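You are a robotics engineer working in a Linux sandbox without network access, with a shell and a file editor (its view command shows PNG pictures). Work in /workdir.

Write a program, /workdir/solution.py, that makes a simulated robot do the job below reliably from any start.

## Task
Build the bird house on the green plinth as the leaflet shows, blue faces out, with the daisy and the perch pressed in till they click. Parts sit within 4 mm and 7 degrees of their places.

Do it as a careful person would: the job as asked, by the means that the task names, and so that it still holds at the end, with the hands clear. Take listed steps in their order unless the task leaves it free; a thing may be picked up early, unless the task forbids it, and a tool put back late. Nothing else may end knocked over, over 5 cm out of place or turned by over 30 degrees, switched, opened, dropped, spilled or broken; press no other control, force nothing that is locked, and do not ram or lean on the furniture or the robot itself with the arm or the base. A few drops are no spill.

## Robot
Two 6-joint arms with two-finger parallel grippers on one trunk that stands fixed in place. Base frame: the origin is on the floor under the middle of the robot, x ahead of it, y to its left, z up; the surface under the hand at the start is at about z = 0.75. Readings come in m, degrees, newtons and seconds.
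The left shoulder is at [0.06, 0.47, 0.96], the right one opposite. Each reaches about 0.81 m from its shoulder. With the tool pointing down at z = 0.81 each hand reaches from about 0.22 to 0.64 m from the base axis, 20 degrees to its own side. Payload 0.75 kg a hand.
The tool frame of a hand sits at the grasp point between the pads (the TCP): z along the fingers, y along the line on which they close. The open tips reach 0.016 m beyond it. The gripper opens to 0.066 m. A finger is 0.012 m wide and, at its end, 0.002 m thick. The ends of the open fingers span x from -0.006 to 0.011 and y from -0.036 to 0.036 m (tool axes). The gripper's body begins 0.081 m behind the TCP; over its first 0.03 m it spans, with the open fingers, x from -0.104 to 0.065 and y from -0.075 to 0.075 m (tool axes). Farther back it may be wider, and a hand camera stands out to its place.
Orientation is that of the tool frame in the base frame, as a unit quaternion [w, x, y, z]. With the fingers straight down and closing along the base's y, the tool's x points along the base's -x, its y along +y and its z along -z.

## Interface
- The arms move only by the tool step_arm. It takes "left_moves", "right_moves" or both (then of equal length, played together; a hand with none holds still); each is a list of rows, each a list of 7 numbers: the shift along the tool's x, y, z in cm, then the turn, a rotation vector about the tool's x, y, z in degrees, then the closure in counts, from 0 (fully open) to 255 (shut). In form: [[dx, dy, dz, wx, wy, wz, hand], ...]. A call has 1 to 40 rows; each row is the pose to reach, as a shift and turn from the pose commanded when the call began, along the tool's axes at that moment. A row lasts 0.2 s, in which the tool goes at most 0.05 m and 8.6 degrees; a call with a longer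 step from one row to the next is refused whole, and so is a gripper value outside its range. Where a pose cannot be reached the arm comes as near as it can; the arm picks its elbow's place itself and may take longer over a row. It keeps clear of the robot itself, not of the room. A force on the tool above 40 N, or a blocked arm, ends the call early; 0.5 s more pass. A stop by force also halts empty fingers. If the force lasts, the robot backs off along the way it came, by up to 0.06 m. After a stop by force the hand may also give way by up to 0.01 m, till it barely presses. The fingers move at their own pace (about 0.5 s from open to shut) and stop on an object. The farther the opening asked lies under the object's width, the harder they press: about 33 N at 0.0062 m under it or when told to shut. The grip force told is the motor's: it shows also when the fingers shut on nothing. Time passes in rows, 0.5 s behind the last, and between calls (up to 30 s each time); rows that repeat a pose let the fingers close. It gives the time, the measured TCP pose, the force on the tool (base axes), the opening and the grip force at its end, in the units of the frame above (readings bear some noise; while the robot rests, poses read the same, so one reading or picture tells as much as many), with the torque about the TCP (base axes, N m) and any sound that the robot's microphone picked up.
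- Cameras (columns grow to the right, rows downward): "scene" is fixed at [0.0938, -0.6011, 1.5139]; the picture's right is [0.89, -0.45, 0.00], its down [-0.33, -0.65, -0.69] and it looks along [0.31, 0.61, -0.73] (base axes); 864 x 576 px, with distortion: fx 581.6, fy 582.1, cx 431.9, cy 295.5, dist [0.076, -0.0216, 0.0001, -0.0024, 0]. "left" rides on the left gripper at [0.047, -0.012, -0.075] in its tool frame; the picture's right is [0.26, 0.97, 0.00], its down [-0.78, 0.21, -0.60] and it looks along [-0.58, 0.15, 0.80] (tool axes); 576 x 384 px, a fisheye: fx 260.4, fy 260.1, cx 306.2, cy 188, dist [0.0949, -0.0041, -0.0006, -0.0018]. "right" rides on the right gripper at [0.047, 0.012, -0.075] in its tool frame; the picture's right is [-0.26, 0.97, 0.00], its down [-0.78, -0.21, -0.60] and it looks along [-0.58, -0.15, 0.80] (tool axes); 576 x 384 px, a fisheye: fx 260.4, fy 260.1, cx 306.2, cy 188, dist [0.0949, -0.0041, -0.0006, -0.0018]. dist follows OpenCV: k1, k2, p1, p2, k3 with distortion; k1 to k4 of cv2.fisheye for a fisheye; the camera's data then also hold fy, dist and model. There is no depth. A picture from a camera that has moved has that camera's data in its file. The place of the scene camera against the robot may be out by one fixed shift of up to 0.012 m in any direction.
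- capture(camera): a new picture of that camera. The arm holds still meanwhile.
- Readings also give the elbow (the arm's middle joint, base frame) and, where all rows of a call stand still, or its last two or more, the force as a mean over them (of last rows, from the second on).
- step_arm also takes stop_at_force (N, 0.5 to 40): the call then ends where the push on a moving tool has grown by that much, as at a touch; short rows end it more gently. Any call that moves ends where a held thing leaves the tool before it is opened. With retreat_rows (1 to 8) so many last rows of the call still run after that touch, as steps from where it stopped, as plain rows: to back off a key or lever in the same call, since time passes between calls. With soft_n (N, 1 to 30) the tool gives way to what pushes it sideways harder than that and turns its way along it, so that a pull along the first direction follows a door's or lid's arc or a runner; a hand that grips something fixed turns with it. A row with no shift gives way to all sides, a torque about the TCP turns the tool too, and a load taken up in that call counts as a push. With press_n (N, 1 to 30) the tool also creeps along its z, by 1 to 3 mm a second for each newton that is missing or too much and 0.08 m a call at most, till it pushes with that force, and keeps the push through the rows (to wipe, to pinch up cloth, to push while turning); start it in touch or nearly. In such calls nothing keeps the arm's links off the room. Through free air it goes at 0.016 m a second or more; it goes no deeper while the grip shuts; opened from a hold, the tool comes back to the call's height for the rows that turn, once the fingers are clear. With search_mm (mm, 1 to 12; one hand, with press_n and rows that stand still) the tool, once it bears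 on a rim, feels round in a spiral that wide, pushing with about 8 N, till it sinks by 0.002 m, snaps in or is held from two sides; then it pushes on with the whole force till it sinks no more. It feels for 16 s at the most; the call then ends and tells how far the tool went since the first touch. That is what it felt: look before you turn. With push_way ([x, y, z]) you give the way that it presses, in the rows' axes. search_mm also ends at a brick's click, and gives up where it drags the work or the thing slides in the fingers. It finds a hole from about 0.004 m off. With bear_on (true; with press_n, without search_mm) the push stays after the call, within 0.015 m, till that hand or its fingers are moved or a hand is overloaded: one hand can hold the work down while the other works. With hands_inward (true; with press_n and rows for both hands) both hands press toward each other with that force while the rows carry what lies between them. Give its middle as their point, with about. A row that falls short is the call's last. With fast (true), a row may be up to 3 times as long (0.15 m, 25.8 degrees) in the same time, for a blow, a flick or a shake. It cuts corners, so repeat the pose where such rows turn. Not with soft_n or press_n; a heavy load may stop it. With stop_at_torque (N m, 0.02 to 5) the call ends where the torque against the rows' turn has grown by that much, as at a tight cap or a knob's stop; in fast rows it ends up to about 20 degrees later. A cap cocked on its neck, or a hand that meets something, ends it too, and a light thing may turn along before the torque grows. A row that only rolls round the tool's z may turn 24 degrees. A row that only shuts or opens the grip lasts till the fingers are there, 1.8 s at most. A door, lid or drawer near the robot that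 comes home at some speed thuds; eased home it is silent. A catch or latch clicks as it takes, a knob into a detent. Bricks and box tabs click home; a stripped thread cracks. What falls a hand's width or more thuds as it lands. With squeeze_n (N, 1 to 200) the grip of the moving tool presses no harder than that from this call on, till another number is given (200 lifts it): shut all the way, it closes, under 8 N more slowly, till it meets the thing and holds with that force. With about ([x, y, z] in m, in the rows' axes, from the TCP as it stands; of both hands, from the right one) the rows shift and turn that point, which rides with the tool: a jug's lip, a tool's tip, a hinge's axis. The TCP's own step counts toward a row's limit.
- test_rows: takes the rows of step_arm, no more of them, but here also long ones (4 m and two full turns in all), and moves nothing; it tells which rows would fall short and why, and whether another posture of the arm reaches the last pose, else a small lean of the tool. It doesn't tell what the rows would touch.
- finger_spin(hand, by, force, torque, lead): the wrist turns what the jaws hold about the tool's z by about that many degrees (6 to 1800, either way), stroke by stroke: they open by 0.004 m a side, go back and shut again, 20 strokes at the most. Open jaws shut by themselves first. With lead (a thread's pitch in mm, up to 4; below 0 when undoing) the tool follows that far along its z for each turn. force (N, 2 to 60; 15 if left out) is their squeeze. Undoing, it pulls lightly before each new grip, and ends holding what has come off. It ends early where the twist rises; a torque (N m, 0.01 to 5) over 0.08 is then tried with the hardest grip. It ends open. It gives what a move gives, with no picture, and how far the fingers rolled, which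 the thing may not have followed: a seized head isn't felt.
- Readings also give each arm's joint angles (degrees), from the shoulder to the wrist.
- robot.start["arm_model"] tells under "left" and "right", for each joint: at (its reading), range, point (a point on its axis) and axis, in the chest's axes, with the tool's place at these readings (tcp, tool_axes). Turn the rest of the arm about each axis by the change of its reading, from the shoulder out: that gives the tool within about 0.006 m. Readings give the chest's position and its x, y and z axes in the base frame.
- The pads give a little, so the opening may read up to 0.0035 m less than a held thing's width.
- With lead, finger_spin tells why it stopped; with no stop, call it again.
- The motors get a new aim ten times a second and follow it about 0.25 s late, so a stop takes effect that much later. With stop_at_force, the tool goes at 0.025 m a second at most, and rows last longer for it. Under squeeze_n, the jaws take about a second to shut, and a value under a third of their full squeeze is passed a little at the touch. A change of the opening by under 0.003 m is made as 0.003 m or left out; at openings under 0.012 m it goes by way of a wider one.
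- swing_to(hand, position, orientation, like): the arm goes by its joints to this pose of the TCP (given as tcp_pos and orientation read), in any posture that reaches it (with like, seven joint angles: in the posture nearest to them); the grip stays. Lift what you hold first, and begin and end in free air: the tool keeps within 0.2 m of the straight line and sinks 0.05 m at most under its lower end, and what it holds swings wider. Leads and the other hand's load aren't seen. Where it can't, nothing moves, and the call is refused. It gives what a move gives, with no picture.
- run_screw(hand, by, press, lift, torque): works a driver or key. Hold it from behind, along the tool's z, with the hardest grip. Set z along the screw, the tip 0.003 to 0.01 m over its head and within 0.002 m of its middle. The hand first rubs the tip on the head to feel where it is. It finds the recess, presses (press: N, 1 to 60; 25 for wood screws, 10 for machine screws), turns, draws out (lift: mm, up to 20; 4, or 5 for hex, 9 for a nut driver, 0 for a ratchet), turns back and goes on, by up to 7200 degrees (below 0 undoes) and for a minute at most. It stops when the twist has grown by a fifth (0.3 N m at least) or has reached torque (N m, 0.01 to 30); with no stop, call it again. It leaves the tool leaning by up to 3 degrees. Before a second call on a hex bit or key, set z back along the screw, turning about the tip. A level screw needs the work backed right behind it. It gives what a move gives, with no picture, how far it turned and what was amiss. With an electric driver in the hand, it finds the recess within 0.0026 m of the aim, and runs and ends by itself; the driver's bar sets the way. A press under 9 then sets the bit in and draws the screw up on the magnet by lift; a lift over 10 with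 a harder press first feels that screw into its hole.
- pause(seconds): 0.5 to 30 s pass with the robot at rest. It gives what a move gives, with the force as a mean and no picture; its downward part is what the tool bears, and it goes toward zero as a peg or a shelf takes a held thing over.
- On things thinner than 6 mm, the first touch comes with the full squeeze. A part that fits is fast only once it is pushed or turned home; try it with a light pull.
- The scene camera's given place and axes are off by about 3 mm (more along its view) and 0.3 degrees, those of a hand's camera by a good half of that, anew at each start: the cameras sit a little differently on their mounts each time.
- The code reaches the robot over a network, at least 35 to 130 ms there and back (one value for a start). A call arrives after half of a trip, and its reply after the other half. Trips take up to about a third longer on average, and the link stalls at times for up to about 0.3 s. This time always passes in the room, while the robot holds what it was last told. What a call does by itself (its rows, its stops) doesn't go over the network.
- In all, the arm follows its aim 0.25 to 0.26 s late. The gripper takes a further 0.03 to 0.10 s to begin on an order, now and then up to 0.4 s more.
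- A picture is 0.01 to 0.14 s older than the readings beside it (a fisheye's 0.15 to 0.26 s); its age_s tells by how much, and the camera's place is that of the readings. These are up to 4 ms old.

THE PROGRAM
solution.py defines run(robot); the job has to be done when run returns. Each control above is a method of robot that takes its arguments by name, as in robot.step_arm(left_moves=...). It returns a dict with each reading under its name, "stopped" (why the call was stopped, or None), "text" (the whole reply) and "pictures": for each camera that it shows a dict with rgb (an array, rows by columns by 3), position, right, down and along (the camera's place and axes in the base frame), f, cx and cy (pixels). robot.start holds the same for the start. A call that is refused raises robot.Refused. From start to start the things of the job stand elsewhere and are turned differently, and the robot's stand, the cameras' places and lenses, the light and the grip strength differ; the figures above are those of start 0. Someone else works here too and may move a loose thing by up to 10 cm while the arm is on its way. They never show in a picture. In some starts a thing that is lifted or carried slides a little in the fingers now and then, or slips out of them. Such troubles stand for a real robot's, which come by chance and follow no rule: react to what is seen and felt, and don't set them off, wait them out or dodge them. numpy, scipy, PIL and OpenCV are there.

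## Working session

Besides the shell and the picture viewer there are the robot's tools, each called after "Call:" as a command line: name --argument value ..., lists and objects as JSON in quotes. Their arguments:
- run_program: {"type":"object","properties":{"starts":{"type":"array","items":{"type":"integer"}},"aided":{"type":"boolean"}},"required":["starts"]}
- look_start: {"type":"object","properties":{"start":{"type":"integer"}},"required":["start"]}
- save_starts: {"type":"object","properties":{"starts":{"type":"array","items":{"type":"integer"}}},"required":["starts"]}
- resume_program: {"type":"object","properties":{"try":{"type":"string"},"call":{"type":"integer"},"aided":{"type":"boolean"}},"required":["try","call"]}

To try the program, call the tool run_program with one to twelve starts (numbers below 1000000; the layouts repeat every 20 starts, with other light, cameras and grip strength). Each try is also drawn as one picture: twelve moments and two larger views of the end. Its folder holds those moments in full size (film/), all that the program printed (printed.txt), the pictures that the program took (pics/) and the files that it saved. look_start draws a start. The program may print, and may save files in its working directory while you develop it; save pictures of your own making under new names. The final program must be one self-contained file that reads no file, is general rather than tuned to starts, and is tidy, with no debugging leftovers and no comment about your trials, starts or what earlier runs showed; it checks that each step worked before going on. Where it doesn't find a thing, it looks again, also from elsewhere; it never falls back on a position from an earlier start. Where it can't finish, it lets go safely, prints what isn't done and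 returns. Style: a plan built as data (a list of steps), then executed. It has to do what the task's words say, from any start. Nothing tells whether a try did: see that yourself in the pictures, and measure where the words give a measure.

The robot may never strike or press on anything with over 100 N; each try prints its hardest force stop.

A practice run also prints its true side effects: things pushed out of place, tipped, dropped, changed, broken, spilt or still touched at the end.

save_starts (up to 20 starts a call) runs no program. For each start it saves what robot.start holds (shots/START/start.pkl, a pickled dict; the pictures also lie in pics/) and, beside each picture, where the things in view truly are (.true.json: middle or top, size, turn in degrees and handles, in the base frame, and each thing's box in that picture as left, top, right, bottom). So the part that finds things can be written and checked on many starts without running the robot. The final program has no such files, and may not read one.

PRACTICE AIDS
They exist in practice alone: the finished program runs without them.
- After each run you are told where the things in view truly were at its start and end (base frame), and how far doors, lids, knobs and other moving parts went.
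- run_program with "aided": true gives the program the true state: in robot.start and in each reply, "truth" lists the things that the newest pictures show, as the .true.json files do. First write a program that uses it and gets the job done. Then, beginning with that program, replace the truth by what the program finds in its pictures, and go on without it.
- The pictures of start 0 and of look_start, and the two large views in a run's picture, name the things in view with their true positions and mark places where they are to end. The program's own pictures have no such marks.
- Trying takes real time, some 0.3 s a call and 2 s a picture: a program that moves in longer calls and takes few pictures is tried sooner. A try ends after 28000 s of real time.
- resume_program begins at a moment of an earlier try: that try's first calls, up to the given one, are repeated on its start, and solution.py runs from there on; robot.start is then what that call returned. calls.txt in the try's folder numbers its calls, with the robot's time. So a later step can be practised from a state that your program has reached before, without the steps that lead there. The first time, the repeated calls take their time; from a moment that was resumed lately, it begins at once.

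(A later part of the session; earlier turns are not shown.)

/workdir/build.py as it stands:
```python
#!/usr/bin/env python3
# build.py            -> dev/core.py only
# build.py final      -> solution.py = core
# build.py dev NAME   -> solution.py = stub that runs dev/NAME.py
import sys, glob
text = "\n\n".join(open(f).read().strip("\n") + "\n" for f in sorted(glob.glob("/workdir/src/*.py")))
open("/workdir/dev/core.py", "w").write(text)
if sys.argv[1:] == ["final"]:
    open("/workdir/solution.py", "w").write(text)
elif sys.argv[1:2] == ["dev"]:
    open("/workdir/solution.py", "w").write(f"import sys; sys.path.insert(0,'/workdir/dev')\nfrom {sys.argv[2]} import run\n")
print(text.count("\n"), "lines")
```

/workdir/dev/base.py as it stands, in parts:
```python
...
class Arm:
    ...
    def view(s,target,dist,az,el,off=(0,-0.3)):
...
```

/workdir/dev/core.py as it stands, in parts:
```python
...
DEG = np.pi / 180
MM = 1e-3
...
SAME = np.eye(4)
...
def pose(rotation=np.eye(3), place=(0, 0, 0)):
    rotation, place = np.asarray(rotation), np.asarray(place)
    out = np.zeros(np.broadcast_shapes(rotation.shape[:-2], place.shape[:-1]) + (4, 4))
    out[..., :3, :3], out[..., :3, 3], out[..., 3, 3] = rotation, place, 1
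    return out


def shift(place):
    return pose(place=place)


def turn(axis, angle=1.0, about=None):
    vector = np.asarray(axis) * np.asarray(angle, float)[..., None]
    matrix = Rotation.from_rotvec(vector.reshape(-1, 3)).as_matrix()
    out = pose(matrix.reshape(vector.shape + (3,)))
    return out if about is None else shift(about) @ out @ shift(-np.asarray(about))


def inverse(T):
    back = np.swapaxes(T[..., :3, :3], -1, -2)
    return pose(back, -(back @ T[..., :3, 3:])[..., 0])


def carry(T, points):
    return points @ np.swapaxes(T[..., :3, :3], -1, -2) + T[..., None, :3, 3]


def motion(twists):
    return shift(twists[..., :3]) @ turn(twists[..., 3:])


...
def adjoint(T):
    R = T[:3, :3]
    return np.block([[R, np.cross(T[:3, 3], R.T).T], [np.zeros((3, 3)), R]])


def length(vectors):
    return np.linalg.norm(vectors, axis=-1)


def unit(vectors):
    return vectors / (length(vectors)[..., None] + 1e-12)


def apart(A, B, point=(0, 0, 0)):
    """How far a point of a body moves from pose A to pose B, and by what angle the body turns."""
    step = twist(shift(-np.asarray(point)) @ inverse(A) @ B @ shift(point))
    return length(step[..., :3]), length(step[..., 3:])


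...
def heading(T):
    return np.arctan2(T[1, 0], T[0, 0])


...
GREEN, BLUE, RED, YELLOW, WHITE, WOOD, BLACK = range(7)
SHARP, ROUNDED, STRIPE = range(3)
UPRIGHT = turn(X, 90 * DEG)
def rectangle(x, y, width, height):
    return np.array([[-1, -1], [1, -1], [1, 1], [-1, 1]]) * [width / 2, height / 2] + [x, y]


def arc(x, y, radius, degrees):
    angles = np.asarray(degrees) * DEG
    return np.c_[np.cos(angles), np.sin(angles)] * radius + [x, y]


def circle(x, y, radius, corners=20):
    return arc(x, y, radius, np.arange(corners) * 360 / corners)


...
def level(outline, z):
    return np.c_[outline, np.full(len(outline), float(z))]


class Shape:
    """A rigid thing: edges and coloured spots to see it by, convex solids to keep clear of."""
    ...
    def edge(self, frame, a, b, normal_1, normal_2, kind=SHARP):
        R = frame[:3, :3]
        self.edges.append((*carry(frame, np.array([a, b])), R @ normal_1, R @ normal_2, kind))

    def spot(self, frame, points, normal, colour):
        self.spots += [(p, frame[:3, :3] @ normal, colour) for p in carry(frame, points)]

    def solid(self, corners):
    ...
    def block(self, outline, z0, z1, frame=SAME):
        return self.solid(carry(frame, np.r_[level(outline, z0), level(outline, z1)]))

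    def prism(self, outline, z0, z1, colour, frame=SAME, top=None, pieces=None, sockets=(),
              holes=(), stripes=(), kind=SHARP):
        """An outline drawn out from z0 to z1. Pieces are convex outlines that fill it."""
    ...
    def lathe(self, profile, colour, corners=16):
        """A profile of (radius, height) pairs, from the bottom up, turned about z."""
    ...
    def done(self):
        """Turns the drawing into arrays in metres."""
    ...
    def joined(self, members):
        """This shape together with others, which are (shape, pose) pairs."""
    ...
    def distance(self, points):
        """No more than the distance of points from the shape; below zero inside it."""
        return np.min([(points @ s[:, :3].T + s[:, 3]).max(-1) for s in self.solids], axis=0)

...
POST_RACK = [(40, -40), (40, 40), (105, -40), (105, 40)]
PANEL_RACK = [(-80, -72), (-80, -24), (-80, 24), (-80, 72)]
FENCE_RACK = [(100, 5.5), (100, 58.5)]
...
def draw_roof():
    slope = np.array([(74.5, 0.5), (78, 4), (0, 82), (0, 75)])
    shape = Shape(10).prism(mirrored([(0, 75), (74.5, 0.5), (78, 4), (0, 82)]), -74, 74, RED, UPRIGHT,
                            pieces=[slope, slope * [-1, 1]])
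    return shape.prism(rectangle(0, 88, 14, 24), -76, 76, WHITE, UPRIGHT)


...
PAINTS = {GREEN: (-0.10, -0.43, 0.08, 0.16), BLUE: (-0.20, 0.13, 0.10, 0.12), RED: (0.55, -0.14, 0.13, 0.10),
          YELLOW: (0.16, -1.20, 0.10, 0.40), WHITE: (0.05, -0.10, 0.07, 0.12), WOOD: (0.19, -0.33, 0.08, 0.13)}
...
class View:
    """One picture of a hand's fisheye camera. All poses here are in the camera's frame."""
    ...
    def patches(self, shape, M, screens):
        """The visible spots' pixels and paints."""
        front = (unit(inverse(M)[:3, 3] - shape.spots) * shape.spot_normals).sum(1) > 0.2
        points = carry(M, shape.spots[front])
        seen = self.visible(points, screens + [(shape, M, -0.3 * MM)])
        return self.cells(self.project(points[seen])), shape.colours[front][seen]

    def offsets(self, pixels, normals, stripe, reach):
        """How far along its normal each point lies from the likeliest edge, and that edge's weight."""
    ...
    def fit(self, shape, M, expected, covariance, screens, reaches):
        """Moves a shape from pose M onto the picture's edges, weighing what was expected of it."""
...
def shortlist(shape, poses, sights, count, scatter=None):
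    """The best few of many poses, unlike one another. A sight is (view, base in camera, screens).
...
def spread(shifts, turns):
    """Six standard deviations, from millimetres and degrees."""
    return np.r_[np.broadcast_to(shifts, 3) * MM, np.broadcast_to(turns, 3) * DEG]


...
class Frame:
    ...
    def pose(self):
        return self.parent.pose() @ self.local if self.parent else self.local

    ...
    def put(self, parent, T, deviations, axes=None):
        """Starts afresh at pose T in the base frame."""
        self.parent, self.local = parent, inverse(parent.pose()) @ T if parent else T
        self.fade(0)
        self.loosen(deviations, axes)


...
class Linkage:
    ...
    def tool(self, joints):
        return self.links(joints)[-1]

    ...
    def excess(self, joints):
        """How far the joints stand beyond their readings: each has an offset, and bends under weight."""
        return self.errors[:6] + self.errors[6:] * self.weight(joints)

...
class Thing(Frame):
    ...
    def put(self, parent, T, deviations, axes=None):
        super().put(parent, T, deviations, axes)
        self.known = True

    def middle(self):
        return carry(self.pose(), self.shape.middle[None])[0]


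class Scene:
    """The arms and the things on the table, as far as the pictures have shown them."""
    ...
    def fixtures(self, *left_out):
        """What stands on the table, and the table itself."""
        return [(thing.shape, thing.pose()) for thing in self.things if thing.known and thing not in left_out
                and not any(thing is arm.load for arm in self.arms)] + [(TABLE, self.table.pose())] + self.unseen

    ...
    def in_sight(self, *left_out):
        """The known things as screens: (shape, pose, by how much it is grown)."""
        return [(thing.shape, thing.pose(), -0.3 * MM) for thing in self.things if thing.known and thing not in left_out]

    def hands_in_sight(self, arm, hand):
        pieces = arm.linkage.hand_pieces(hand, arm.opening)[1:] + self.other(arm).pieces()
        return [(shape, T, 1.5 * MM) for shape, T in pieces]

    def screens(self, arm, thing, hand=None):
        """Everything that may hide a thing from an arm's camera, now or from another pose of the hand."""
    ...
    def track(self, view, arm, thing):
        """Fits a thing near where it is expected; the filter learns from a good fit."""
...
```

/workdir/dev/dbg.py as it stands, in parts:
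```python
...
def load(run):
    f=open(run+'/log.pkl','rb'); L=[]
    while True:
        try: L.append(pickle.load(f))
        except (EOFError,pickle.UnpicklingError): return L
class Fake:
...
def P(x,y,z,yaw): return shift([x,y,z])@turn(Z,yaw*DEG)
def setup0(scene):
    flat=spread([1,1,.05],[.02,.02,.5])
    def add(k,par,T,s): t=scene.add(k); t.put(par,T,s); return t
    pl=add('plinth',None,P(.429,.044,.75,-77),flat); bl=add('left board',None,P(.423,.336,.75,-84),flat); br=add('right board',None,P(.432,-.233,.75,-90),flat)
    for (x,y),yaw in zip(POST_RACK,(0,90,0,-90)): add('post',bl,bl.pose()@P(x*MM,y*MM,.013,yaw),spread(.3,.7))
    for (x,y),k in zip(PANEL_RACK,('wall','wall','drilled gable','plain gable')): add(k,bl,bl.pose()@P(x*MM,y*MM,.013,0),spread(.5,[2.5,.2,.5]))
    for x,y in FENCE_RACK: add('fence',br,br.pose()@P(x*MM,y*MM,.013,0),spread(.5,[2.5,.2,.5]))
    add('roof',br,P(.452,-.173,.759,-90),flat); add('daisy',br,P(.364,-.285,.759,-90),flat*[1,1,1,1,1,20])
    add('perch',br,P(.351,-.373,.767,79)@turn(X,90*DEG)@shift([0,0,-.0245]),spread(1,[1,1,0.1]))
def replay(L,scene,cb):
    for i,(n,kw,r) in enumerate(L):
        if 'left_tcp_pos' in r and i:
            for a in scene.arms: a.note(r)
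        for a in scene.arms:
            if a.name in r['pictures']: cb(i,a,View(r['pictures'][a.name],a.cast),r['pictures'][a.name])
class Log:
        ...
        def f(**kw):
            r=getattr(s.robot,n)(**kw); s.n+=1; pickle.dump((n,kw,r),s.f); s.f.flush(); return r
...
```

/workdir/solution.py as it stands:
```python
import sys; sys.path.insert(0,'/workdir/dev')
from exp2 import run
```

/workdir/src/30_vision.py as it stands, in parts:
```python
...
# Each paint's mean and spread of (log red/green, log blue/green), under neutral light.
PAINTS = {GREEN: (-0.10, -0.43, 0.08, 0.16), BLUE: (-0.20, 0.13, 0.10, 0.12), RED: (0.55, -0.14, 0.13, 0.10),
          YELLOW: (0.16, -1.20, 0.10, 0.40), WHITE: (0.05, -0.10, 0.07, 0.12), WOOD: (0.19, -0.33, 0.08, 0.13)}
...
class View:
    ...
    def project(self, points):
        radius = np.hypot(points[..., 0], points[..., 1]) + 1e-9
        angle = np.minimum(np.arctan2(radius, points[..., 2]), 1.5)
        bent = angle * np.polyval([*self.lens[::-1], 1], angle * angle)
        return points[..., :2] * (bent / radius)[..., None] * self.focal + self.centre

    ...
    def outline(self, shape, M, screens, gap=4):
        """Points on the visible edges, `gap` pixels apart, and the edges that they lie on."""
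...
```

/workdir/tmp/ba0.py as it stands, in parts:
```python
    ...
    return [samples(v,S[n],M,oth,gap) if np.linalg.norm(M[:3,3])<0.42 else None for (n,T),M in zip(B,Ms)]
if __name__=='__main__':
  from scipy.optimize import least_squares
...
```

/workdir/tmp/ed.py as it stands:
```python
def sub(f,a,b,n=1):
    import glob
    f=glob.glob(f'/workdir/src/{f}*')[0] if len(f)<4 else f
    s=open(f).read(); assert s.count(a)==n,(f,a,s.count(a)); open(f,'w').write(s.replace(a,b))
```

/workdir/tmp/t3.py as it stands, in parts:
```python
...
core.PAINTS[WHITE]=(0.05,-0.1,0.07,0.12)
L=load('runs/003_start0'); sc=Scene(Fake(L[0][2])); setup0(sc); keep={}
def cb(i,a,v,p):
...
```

View /workdir/tmp/o.png

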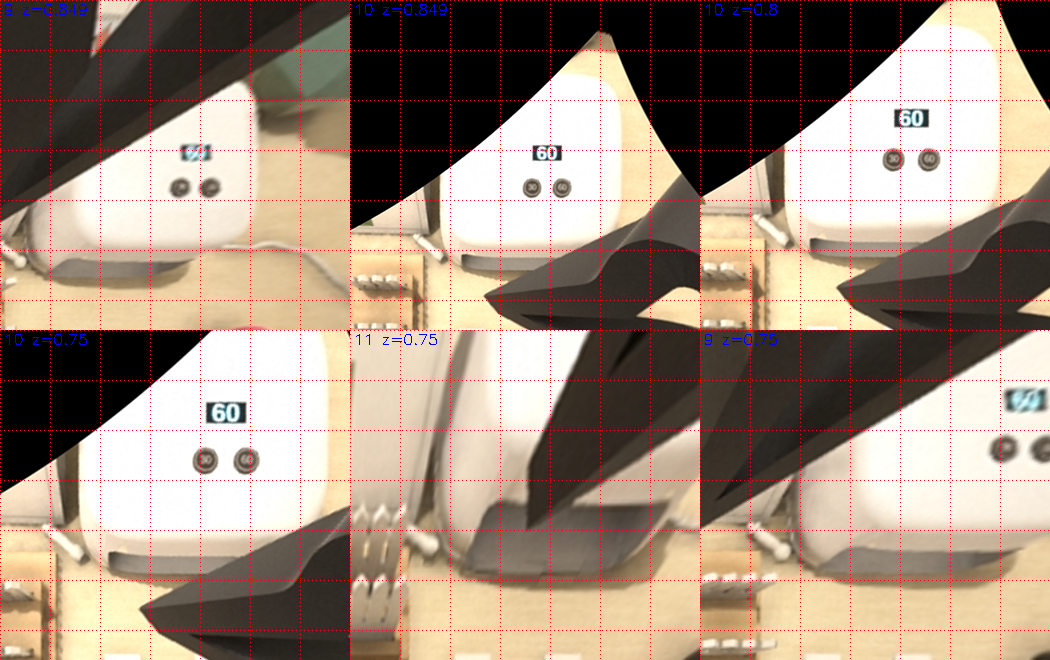

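```bash
cd /workdir; python3 - <<'E'
import sys; sys.path.insert(0,'tmp')
from ed import sub
sub('20','''SHAPES = {name''','''def draw_leaflet():
    leaflet = Shape(30).prism(rectangle(0, 148.5, 420, 297), -3, 0, WHITE, shift(-96 * Y) @ turn(X, 63 * DEG))
    return leaflet.solid(np.array([(x, y, z) for x in (-210, 210) for y, z in ((-92, 0), (96, 0), (38, 258))]))


def draw_lamp():
    """The lamp is known by its display and its two keys."""
    def rounded(width, depth, radius):
        corners = rectangle(0, 0, width - 2 * radius, depth - 2 * radius)
        return np.concatenate([arc(*at, radius, 90 * i + np.array([180, 210, 240, 270])) for i, at in enumerate(corners)])

    marks = [rectangle(0, -8, 30, 16), circle(-15, -43, 9.3, 12), circle(15, -43, 9.3, 12)]
    lamp = Shape(30).solid(np.r_[level(rounded(224, 196, 45), 0), level(rounded(216, 192, 45), 70),
                                 level(rounded(184, 170, 35), 101)])
    for mark in marks:
        for a, b in zip(mark, np.roll(mark, -1, 0)):
            lamp.edge(SAME, [*a, 99], [*b, 99], Z, Z)
        lamp.spot(SAME, level(0.3 * mark.mean(0) + 0.7 * mark, 101), Z, BLACK)
    lamp.spot(SAME, level(circle(0, -30, 45, 24), 101), Z, WHITE)
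    return lamp


SHAPES = {name''')
sub('20','''    "roof": draw_roof(),
''','''    "roof": draw_roof(),
    "leaflet": draw_leaflet(),
    "lamp": draw_lamp(),
''')
sub('20','''            lamp.edge(SAME, [*a, 99], [*b, 99], Z, Z)''','''            lamp.edge(SAME, [*a, 99], [*b, 99], Z, Z)''')
sub('20','level(rounded(184, 170, 35), 101)','level(rounded(184, 170, 35), 99)')
sub('20','0.7 * mark, 101)','0.7 * mark, 99)')
sub('20','45, 24), 101)','45, 24), 99)')
sub('20','''            self.spots, self.spot_normals, self.colours = spots[bare] * MM, normals[bare], colours[bare]
''','''            self.spots, self.spot_normals, self.colours = spots[bare] * MM, normals[bare], colours[bare]
            self.size = length(np.ptp(self.spots, axis=0)) / 2
''')
sub('30','''        self.slopes = None
''','''        self.paints = np.r_[self.paints, [np.clip(1.6 - self.rgb.max(-1) / 150, 0, 1)]]
        self.slopes = None
''')
sub('30','0.003 + 0.06 * shape.radius','0.003 + 0.06 * shape.size')
sub('30','0.6 * shape.radius *','0.6 * shape.size *')
sub('30','''        self.rgb = picture["rgb"].astype(np.float32)
''','''        self.picture, self.rgb = picture, picture["rgb"].astype(np.float32)
''')
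E
cat > src/72_search.py <<'E'
# -------------------------------------------------------------------------------- looking for things

def lying(height, *turns):
    return [shift(height * MM * Z) @ T for T in turns]


QUARTERS = turn(Z, np.arange(4) * 90 * DEG)
# How each loose part can rest on a level surface, and after how many degrees it looks the same.
RESTS = {
    "roof": ([SAME], 180),
    "daisy": ([SAME, *lying(17, turn(X, np.pi))], 45),
    "perch": (lying(7.7, UPRIGHT), 360),
    "post": ([SAME, *lying(11, *UPRIGHT @ QUARTERS)], 360),
    **{kind: (lying(3, UPRIGHT, UPRIGHT.T), 360) for kind in ("wall", "plain gable", "drilled gable", "fence")},
}
LEVEL = np.array([1, 1, 0.01, 0.01, 0.01, 1])


class Photo:
    """A view that is kept for later, with the posture that it was taken in."""

    def __init__(self, scene, arm, view):
        self.arm, self.view, self.read = arm, view, arm.linkage.read
        eye = inverse(arm.camera.pose())
        self.hands = [(shape, eye @ T, grown) for shape, T, grown in scene.hands_in_sight(arm, arm.hand.pose())]

    def sight(self, screens):
        linkage = self.arm.linkage
        eye = inverse(linkage.tool(self.read + linkage.excess(self.read)) @ self.arm.camera.local)
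        return self.view, eye, [(shape, eye @ T, grown) for shape, T, grown in screens] + self.hands


def resting_poses(scene, thing, centre, reach):
    """The ways in which a thing may rest within reach of a centre, and how far off the best may be."""
    rests, period = RESTS.get(thing.kind, ([SAME], 360))
    step = 0.003 + 0.06 * thing.shape.size
    angle = min(15 * DEG, 1.5 * step / thing.shape.size)
    xy = centre[:2] + np.array([*product(*(np.arange(-r, r, step) for r in np.broadcast_to(reach, 2)))])
    places = np.c_[xy, np.full(len(xy), scene.table.pose()[2, 3])]
    heights, tops = np.arange(1, 40, 2) * MM, np.zeros(len(xy))
    for other, T in scene.fixtures(thing):
        inside = other.distance(carry(inverse(T), places[:, None] + heights[:, None] * Z)) < 0
        tops = np.maximum(tops, (inside * (heights + MM)).max(1))
    places = (places + tops[:, None] * Z)[tops < 0.035] if thing.kind in RESTS else places
    centred = [shift(-carry(T, thing.shape.middle[None])[0] * [1, 1, 0]) @ T for T in rests]
    turns = (turn(Z, np.arange(0, period * DEG, angle))[:, None] @ np.array(centred)).reshape(-1, 4, 4)
    deviations = np.r_[step / 2, step / 2, 0.002, 8 * DEG, 8 * DEG, angle / 2]
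    return (shift(places)[:, None] @ turns).reshape(-1, 4, 4), deviations * (1 if thing.kind in RESTS else LEVEL)


def axes_of(shape, T):
    """The base frame's axes, at the middle of a shape."""
    return shift(carry(T, shape.middle[None])[..., 0, :])


def evidence(shape, T, deviations, sights):
    """Fits a shape near pose T in several pictures: the total score, and the poses of the good fits."""
    into = adjoint(inverse(T) @ axes_of(shape, T))
    covariance = into * np.square(deviations + spread(1.5, 0.4)) @ into.T
    fits = [(view.fit(shape, eye @ T, eye @ T, covariance, screens, (5, 3.5, 2.5, 2)), eye) for view, eye, screens in sights]
    good = sorted((fit for fit in fits if fit[0].good), key=lambda fit: -fit[0].score)
    return sum(match.score for match, _ in fits), [inverse(eye) @ match.pose for match, eye in good]


def search(scene, thing, photos, centre, reach, shape=None):
    """Where pictures show a thing at rest, and the score of that."""
    shape = shape or thing.shape
    poses, deviations = resting_poses(scene, thing, centre, reach)
    sights = [photo.sight(scene.in_sight(thing)) for photo in photos]

    def scatter(poses):
        axes = axes_of(shape, poses)
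        return axes @ motion(scene.dice.normal(size=(len(poses), 6)) * deviations) @ inverse(axes) @ poses

    finds = [(*evidence(shape, T, deviations, sights), T) for T in shortlist(shape, poses, sights, 6, scatter)]
    return sorted(finds, key=lambda find: -find[0])
E
./build.py; cat > tmp/t7.py <<'E'
import sys; sys.path.insert(0,'dev')
from dbg import *
import time, core, json
def truth(n):
    T={}
    for cam in ('scene','left','right'):
        for t in json.load(open(f'/workdir/shots/{n}/pics/000_{cam}.true.json'))['things']: T.setdefault(t['name'],set()).add((*t['centre'],t.get('yaw')))
    return T
def calib(n):
    L=load(f'runs/013_start{n}'); sc=Scene(Fake(L[0][2])); sc.unseen=[]; pl=sc.add('plinth'); album=[]
    def cb(i,a,v,pic):
        if i<6: return
        if not pl.known:
            br=v.rgb.min(-1)>90; br&=v.rgb.max(-1)<250
            for b in sc.arms: b.cast=np.median(v.hues[br],0)-[.1,-.21]
            v=View(pic,a.cast)
            score,found,T=search(sc,pl,[Photo(sc,a,v)],np.array([.42,0]),.2)[0]
            pl.put(sc.table,T,spread([30,30,.05],[.02,.02,6]))
        m=sc.track(v,a,pl)
        if m and m.edges>100:
            cells,_=v.patches(pl.shape,m.pose,sc.screens(a,pl)); a.cast=np.median(v.hues[cells],0)-PAINTS[GREEN][:2]
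            if not m.good: v=View(pic,a.cast); m=sc.track(v,a,pl)
        album.append(Photo(sc,a,View(pic,a.cast)))
    replay(L,sc,cb)
    return sc,album,pl
def at(x,y,z,yaw=0): return P(x*MM,y*MM,z*MM,yaw)
LB=SHAPES['left board'].joined([(SHAPES['post'],at(*p,13)) for p in POST_RACK]+[(SHAPES['wall'],at(*p,13)) for p in PANEL_RACK])
RB=SHAPES['right board'].joined([(SHAPES['fence'],at(*p,13)) for p in FENCE_RACK])
if __name__=='__main__':
  H={}
  for n in (2,4,6,10,13,18):
    sc,album,pl=calib(n); c=pl.middle(); print(n,'plinth',c*1e3)
    for kind,ph,off,reach,shape in (('roof',album[6:],(0,-.25),.2,None),('left board',album[:6],(0,.28),.13,LB),('right board',album[6:],(0,-.28),.13,RB),('leaflet',album[6:],(.25,-.23),.15,None),('lamp',album[6:],(.2,-.55),.15,None),('daisy',album[6:],(0,-.35),(.2,.25),None),('perch',album[6:],(0,-.35),(.2,.25),None)):
        t0=time.time(); t=sc.add(kind); F=search(sc,t,ph,c[:2]+off,reach,shape); score,found,T=F[0]
        t.put(sc.table,T,spread(3,2))
        print(f'  {kind:12s} {score:.1f} ({len(found)}) {t.middle()*1e3} {heading(T)/DEG:.0f} | others',[f'{f[0]:.1f}/{apart(f[2],T,t.shape.middle)[0]*1e3:.0f}' for f in F[1:4]],f'{time.time()-t0:.0f}s')
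        if kind=='right board':
            for p in FENCE_RACK: sc.add('fence').put(t,T@at(*p,13),spread(1,1))
        for p in ph:
            v,eye,scr=p.sight(sc.in_sight(t)); cells,col=v.patches(shape or t.shape,eye@T,scr)
            for k in set(col): H.setdefault((kind,k),[]).append(v.hues[cells][col==k]-p.arm.cast)
  for k,h in H.items(): h=np.concatenate(h); print(k,len(h),np.percentile(h,[15,50,85],axis=0).T.ravel())
E
python3 tmp/t7.py
```

```text
1189 lines
2 plinth [409.12  53.61 760.76]
  roof         40.9 (6) [ 441.5  -172.49  804.52] 92 | others ['35.4/7', '35.3/12', '31.8/3'] 5s
  left board   68.4 (6) [406.54 357.79 763.23] -80 | others ['26.4/8', '26.3/8', '15.8/7'] 6s
  right board  50.7 (6) [ 422.74 -235.25  759.2 ] -91 | others ['50.6/8', '38.7/9', '20.8/20'] 5s
  leaflet      27.0 (6) [ 655.23 -186.68  879.37] -92 | others ['25.4/16', '24.3/11', '20.6/13'] 5s
  lamp         8.2 (2) [ 607.12 -528.48  797.14] -92 | others ['8.0/4', '8.0/5', '7.8/8'] 5s
  daisy        13.7 (5) [ 353.33 -288.76  766.73] 3 | others ['13.2/4', '12.8/2', '12.7/1'] 6s
  perch        8.7 (3) [ 537.38 -393.12  756.45] -45 | others ['8.4/3', '7.7/5', '7.5/2'] 9s
4 plinth [ 399.07 -107.95  762.76]
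  roof         49.4 (6) [ 391.66 -328.97  806.47] 88 | others ['41.5/5', '41.4/4', '38.8/8'] 6s
  left board   56.4 (6) [336.14 172.51 765.39] -92 | others ['11.4/10', '3.2/8', '-5.3/6'] 6s
  right board  49.7 (6) [ 369.88 -386.41  761.38] -93 | others ['43.7/7', '38.2/8', '22.3/15'] 5s
  leaflet      31.5 (6) [ 603.62 -334.29  881.45] -93 | others ['28.4/13', '18.9/11', '18.5/14'] 5s
  lamp         6.9 (2) [ 542.47 -681.62  799.36] -90 | others ['6.9/4', '6.9/7', '6.9/5'] 5s
  daisy        15.4 (3) [ 299.9  -434.73  770.24] 39 | others ['14.8/1', '10.7/1', '10.4/1'] 5s
  perch        7.7 (2) [ 511.38 -263.74  759.09] -2 | others ['6.7/3', '6.7/6', '6.5/6'] 8s
6 plinth [491.09 -11.42 764.02]
  roof         37.6 (6) [ 494.96 -275.89  801.85] 88 | others ['33.1/2', '31.8/6', '31.3/5'] 5s
  left board   60.2 (6) [461.92 266.82 766.45] -96 | others ['25.0/10', '23.5/5', '15.3/9'] 6s
  right board  45.8 (6) [ 472.25 -334.37  762.48] -94 | others ['41.6/6', '41.2/7', '2.2/72'] 5s
  leaflet      30.2 (6) [ 704.31 -291.92  882.63] -89 | others ['27.8/9', '25.6/8', '25.0/27'] 5s
  lamp         5.3 (1) [ 655.29 -621.82  800.48] -81 | others ['5.2/3', '5.1/7', '4.9/10'] 6s
  daisy        12.0 (4) [ 400.1  -382.22  773.36] 43 | others ['11.6/2', '11.6/3', '11.6/2'] 5s
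  perch        12.6 (5) [ 363.4  -301.12  762.79] 91 | others ['12.5/2', '12.0/4', '11.6/3'] 8s
10 plinth [405.1   38.31 762.97]
  roof         44.6 (6) [ 440.21 -176.45  806.65] 89 | others ['39.4/9', '39.1/8', '36.1/9'] 6s
  left board   72.1 (6) [398.6  340.3  765.55] -84 | others ['31.2/7', '29.0/9', '8.4/15'] 6s
  right board  59.7 (6) [ 416.47 -235.47  761.45] -91 | others ['53.5/8', '42.8/9', '28.5/16'] 5s
  leaflet      34.6 (6) [ 652.7  -192.13  881.62] -90 | others ['28.6/12', '26.2/18', '25.1/11'] 5s
  lamp         9.0 (2) [ 597.91 -523.81  799.51] -95 | others ['8.7/5', '8.6/5', '8.5/7'] 5s
  daisy        19.7 (4) [ 319.63 -392.72  761.  ] 32 | others ['19.5/1', '17.3/3', '9.2/1'] 5s
  perch        8.6 (4) [ 384.3  -412.52  757.31] -102 | others ['8.1/3', '7.9/3', '7.1/5'] 8s
13 plinth [332.01  99.54 762.92]
  roof         40.5 (6) [ 363.84 -117.86  805.23] 93 | others ['33.9/5', '27.8/9', '27.2/9'] 5s
  left board   68.0 (6) [359.64 416.17 765.43] -84 | others ['34.7/7', '31.5/7', '18.5/13'] 6s
  right board  58.7 (6) [ 354.45 -178.47  761.44] -88 | others ['58.4/8', '44.6/8', '25.3/12'] 5s
  leaflet      30.6 (6) [ 588.23 -137.61  881.55] -89 | others ['24.5/12', '24.2/11', '20.3/10'] 5s
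  lamp         12.1 (2) [ 551.01 -479.11  799.4 ] -92 | others ['12.0/4', '11.3/3', '9.0/9'] 5s
  daisy        14.0 (5) [ 306.08 -253.28  773.27] 17 | others ['13.8/4', '13.5/3', '13.5/4'] 5s
  perch        12.4 (5) [ 376.47 -222.    767.65] -89 | others ['12.3/3', '11.5/2', '11.2/4'] 8s
18 plinth [ 351.19 -109.55  760.79]
  roof         39.3 (5) [ 423.72 -328.76  800.74] 86 | others ['26.9/3', '25.5/4', '21.3/3'] 5s
  left board   68.2 (6) [427.72 182.07 763.31] -77 | others ['24.2/9', '11.3/9', '-1.9/6'] 6s
  right board  39.6 (5) [ 402.24 -387.35  759.29] -92 | others ['32.6/8', '15.4/14', '14.3/7'] 4s
  leaflet      29.2 (6) [ 633.93 -337.34  879.43] -90 | others ['21.6/11', '19.4/18', '17.7/12'] 4s
  lamp         0.4 (0) [ 660.06 -698.2   797.28] 11 | others ['0.4/4', '0.1/10', '-0.0/5'] 5s
  daisy        16.7 (4) [ 332.06 -436.45  769.08] 43 | others ['11.2/3', '11.1/1', '11.1/3'] 5s
  perch        6.9 (3) [ 537.48 -443.79  760.75] -176 | others ['6.6/4', '6.1/4', '5.7/11'] 8s
('roof', np.int64(2)) 6087 [ 0.4   0.45  0.49 -0.26 -0.22 -0.19]
('roof', np.int64(4)) 746 [ 0.02  0.1   0.19 -0.21 -0.14 -0.06]
('left board', np.int64(4)) 5338 [ 0.05  0.11  0.14 -0.25 -0.19 -0.11]
('left board', np.int64(5)) 6578 [ 0.13  0.2   0.24 -0.41 -0.35 -0.28]
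('left board', np.int64(1)) 2137 [-0.11 -0.07  0.03 -0.17 -0.06 -0.  ]
('right board', np.int64(4)) 1885 [ 0.09  0.12  0.15 -0.23 -0.17 -0.13]
('right board', np.int64(5)) 2397 [ 0.19  0.21  0.26 -0.41 -0.35 -0.31]
('leaflet', np.int64(4)) 1944 [ 0.02  0.06  0.09 -0.16 -0.1  -0.05]
('lamp', np.int64(4)) 257 [-0.01  0.06  0.07 -0.08 -0.07 -0.05]
('lamp', np.int64(6)) 313 [-0.09  0.07  0.09 -0.15 -0.09 -0.07]
('daisy', np.int64(3)) 1811 [ 0.11  0.2   0.25 -0.93 -0.8  -0.67]
('perch', np.int64(4)) 2220 [ 0.06  0.09  0.12 -0.2  -0.15 -0.11]
```

```bash
cd /workdir; python3 - <<'E'
import sys; sys.path.insert(0,'tmp')
from ed import sub
s=open('src/30_vision.py').read(); i=s.index('PAINTS ='); j=s.index('TONES =')
open('src/30_vision.py','w').write(s[:i]+'''PAINTS = {GREEN: (-0.10, -0.43, 0.08, 0.16), BLUE: (-0.09, 0.0, 0.08, 0.10), RED: (0.50, -0.20, 0.14, 0.10),
          YELLOW: (0.20, -1.05, 0.10, 0.32), WHITE: (0.08, -0.13, 0.07, 0.10), WOOD: (0.22, -0.35, 0.08, 0.12)}
'''+s[j:])
E
./build.py; cat > tmp/t8.py <<'E'
import sys; sys.path.insert(0,'dev')
from dbg import *
L=load('runs/003_start0'); sc=Scene(Fake(L[0][2])); setup0(sc); ims=[]; keep=[]
def cb(i,a,v,pic):
    if a.name!='right': return
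    for t in sc.things:
        if t.kind in('plinth','right board','fence','roof','daisy','perch'):
            m=sc.track(v,a,t)
            if t.kind in('perch','daisy') and m:
                c=carry(m.pose,t.shape.middle[None])[0]
                if length(c)<0.17 and m.edges>30: keep.append((length(c),i,t.kind,v,m.pose,m.edge_share))
replay(L,sc,cb)
pickle.dump([(k[2],k[3].picture,k[4]) for k in keep],open('tmp/close.pkl','wb'))
for kind in('perch','daisy'):
  row=[]
  for d,i,k,v,M,sh in sorted([k for k in keep if k[2]==kind],key=lambda k:k[0])[:4]:
    S=SHAPES[k]; u=v.project(carry(M,S.middle[None]))[0]; r=S.radius/d*260*1.15; s=170/r
    A=np.float32([[s,0,170-s*u[0]],[0,s,170-s*u[1]]]); o=cv2.warpAffine(np.uint8(v.rgb[...,::-1]),A,(340,340),flags=cv2.INTER_CUBIC)
    for p in v.project(carry(M,v.outline(S,M,[],3)[0])): cv2.circle(o,tuple(np.int32((A@[*p,1])*8).tolist()),7,(0,0,255),-1,cv2.LINE_AA,3)
    cv2.putText(o,f'{i} {d:.2f} {sh:.2f}',(3,14),0,.5,(255,0,0),1); row.append(o)
  ims.append(np.hstack(row+[row[0]*0]*(4-len(row))))
cv2.imwrite('tmp/o.png',np.vstack(ims)); print([(k[1],k[2],round(k[0],2)) for k in keep])
E
python3 tmp/t8.py
```

```text
1189 lines
[(113, 'daisy', np.float64(0.15)), (117, 'daisy', np.float64(0.14)), (117, 'perch', np.float64(0.15)), (121, 'daisy', np.float64(0.14)), (125, 'daisy', np.float64(0.17)), (125, 'perch', np.float64(0.14)), (129, 'perch', np.float64(0.14)), (133, 'perch', np.float64(0.15))]
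```

View /workdir/tmp/o.png

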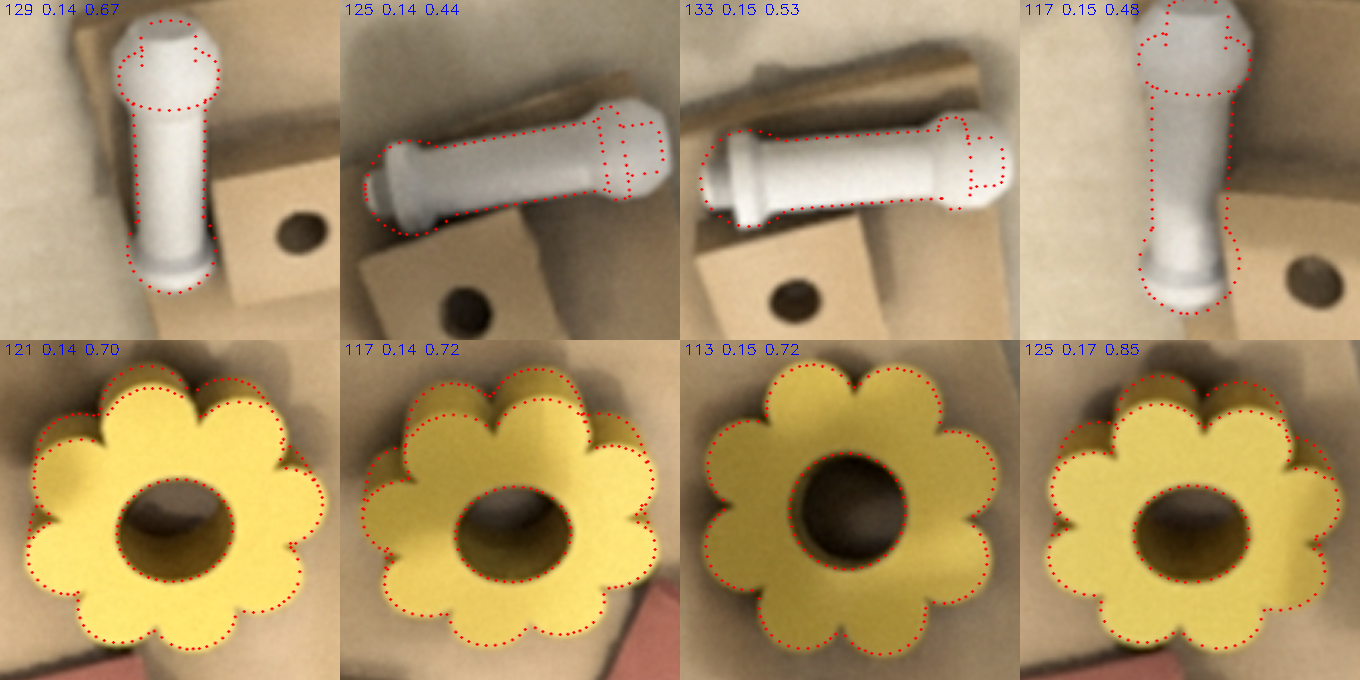

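```bash
cd /workdir; sed -i 's/P(.351,-.373,.767,79)@turn/P(.351,-.373,.767,79+180)@turn/' dev/dbg.py; python3 tmp/t8.py >/dev/null; cat > tmp/t9.py <<'E'
import sys; sys.path.insert(0,'dev')
from dbg import *
import json
print({t['name']:t['size'] for t in json.load(open('shots/0/pics/000_scene.true.json'))['things'] if t['name'][:3] in('per','dai','pit')})
K=pickle.load(open('tmp/close.pkl','rb'))
def perch(p):
    pr,pl,cr,cl,sr,k0,kr,k1,k2,tr=p
    profile=[(0,0),(pr,0),(pr,pl),(cr,pl),(cr,cl),(sr,cl),(sr,k0),(kr,k1),(kr,k2),(tr,49),(0,49)]
    s=Shape(5).lathe(profile,WHITE)
    for r,a,b in((pr,0,pl),(cr,pl,cl),(sr,cl,k0)): s.block(circle(0,0,r,8),a,b)
    return s.solid(np.concatenate([level(circle(0,0,r,8),z) for r,z in profile[6:]])).done()
def daisy(p):
    r,t,b,a=p; R=27-r
    petals=[(*c,r) for c in circle(0,0,R,8)]
    outline=np.concatenate([arc(*q,45*i+np.linspace(-a,a,7)) for i,q in enumerate(petals)])
    s=Shape(5).prism(outline,17-t,17,YELLOW,pieces=[circle(0,0,19,8)]+[circle(*q,8) for q in petals],holes=[circle(0,0,b)],kind=ROUNDED)
    return s.prism(circle(0,0,13),0,17-t,YELLOW,holes=[circle(0,0,b)],kind=ROUNDED).done()
cov=np.diag(spread(5,5)**2)
for kind,f,p,st in(('perch',perch,[4.3,6,8,10,6,36,8.5,38.5,44,4.5],[.3,.5,.3,.5,.2,.7,.3,.7,.7,.5]),('daisy',daisy,[8,12,10.2,80],[.4,.6,.2,4])):
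    V=[[View(pic,np.zeros(2)),M] for k,pic,M in K if k==kind]; p=np.array(p,float); st=np.array(st)
    def cost(p,upd=False):
        S=f(p); tot=[]
        for x in V:
            v,M=x; m=v.fit(S,M,M,cov,[],(4,3,2,2) if upd else (2,2))
            if upd: x[1]=m.pose
            P_,e=v.outline(S,m.pose,[],1.5); px=v.project(carry(m.pose,P_)); al=unit(v.project(carry(m.pose,P_+1e-5*unit((S.end-S.start)[e])))-px)
            o,w=v.offsets(px,al[:,::-1]*[1,-1],np.zeros(len(px),bool),2); tot.append((w*np.exp(-(o/.6)**2)).mean())
        return np.mean(tot)
    cost(p,True); best=cost(p,True); print(best)
    for it in range(5):
        for j in range(len(p)):
            for sg in(1,-1):
                q=p.copy(); q[j]+=sg*st[j]*(1 if it<3 else .5); c=cost(q)
                if c>best: best,p=c,q; break
        best=cost(p,True)
    print(kind,p,best); S=f(p); row=[]
    for v,M in V[:4]:
        d=length(carry(M,S.middle[None])[0]); u=v.project(carry(M,S.middle[None]))[0]; r=S.radius/d*260*1.2; s=150/r
        A=np.float32([[s,0,150-s*u[0]],[0,s,150-s*u[1]]]); o=cv2.warpAffine(np.uint8(v.rgb[...,::-1]),A,(300,300),flags=cv2.INTER_CUBIC)
        for q in v.project(carry(M,v.outline(S,M,[],2.5)[0])): cv2.circle(o,tuple(np.int32((A@[*q,1])*8).tolist()),6,(0,0,255),-1,cv2.LINE_AA,3)
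        row.append(o)
    if kind=='perch': cv2.imwrite('tmp/o.png',np.hstack(row))
E
python3 tmp/t9.py
```

```text
{'pitched roof': [0.156, 0.152, 0.1], 'daisy ring': [0.052, 0.052, 0.017], 'perch peg': [0.016, 0.016, 0.049]}
0.3920922947275886
perch [ 3.85  4.5   8.3  11.5   5.7  35.65  7.9  39.9  45.05  5.  ] 0.5959073554949609
0.8217092637402331
daisy [ 7.8 11.7 10.2 80. ] 0.8376788798490171
```

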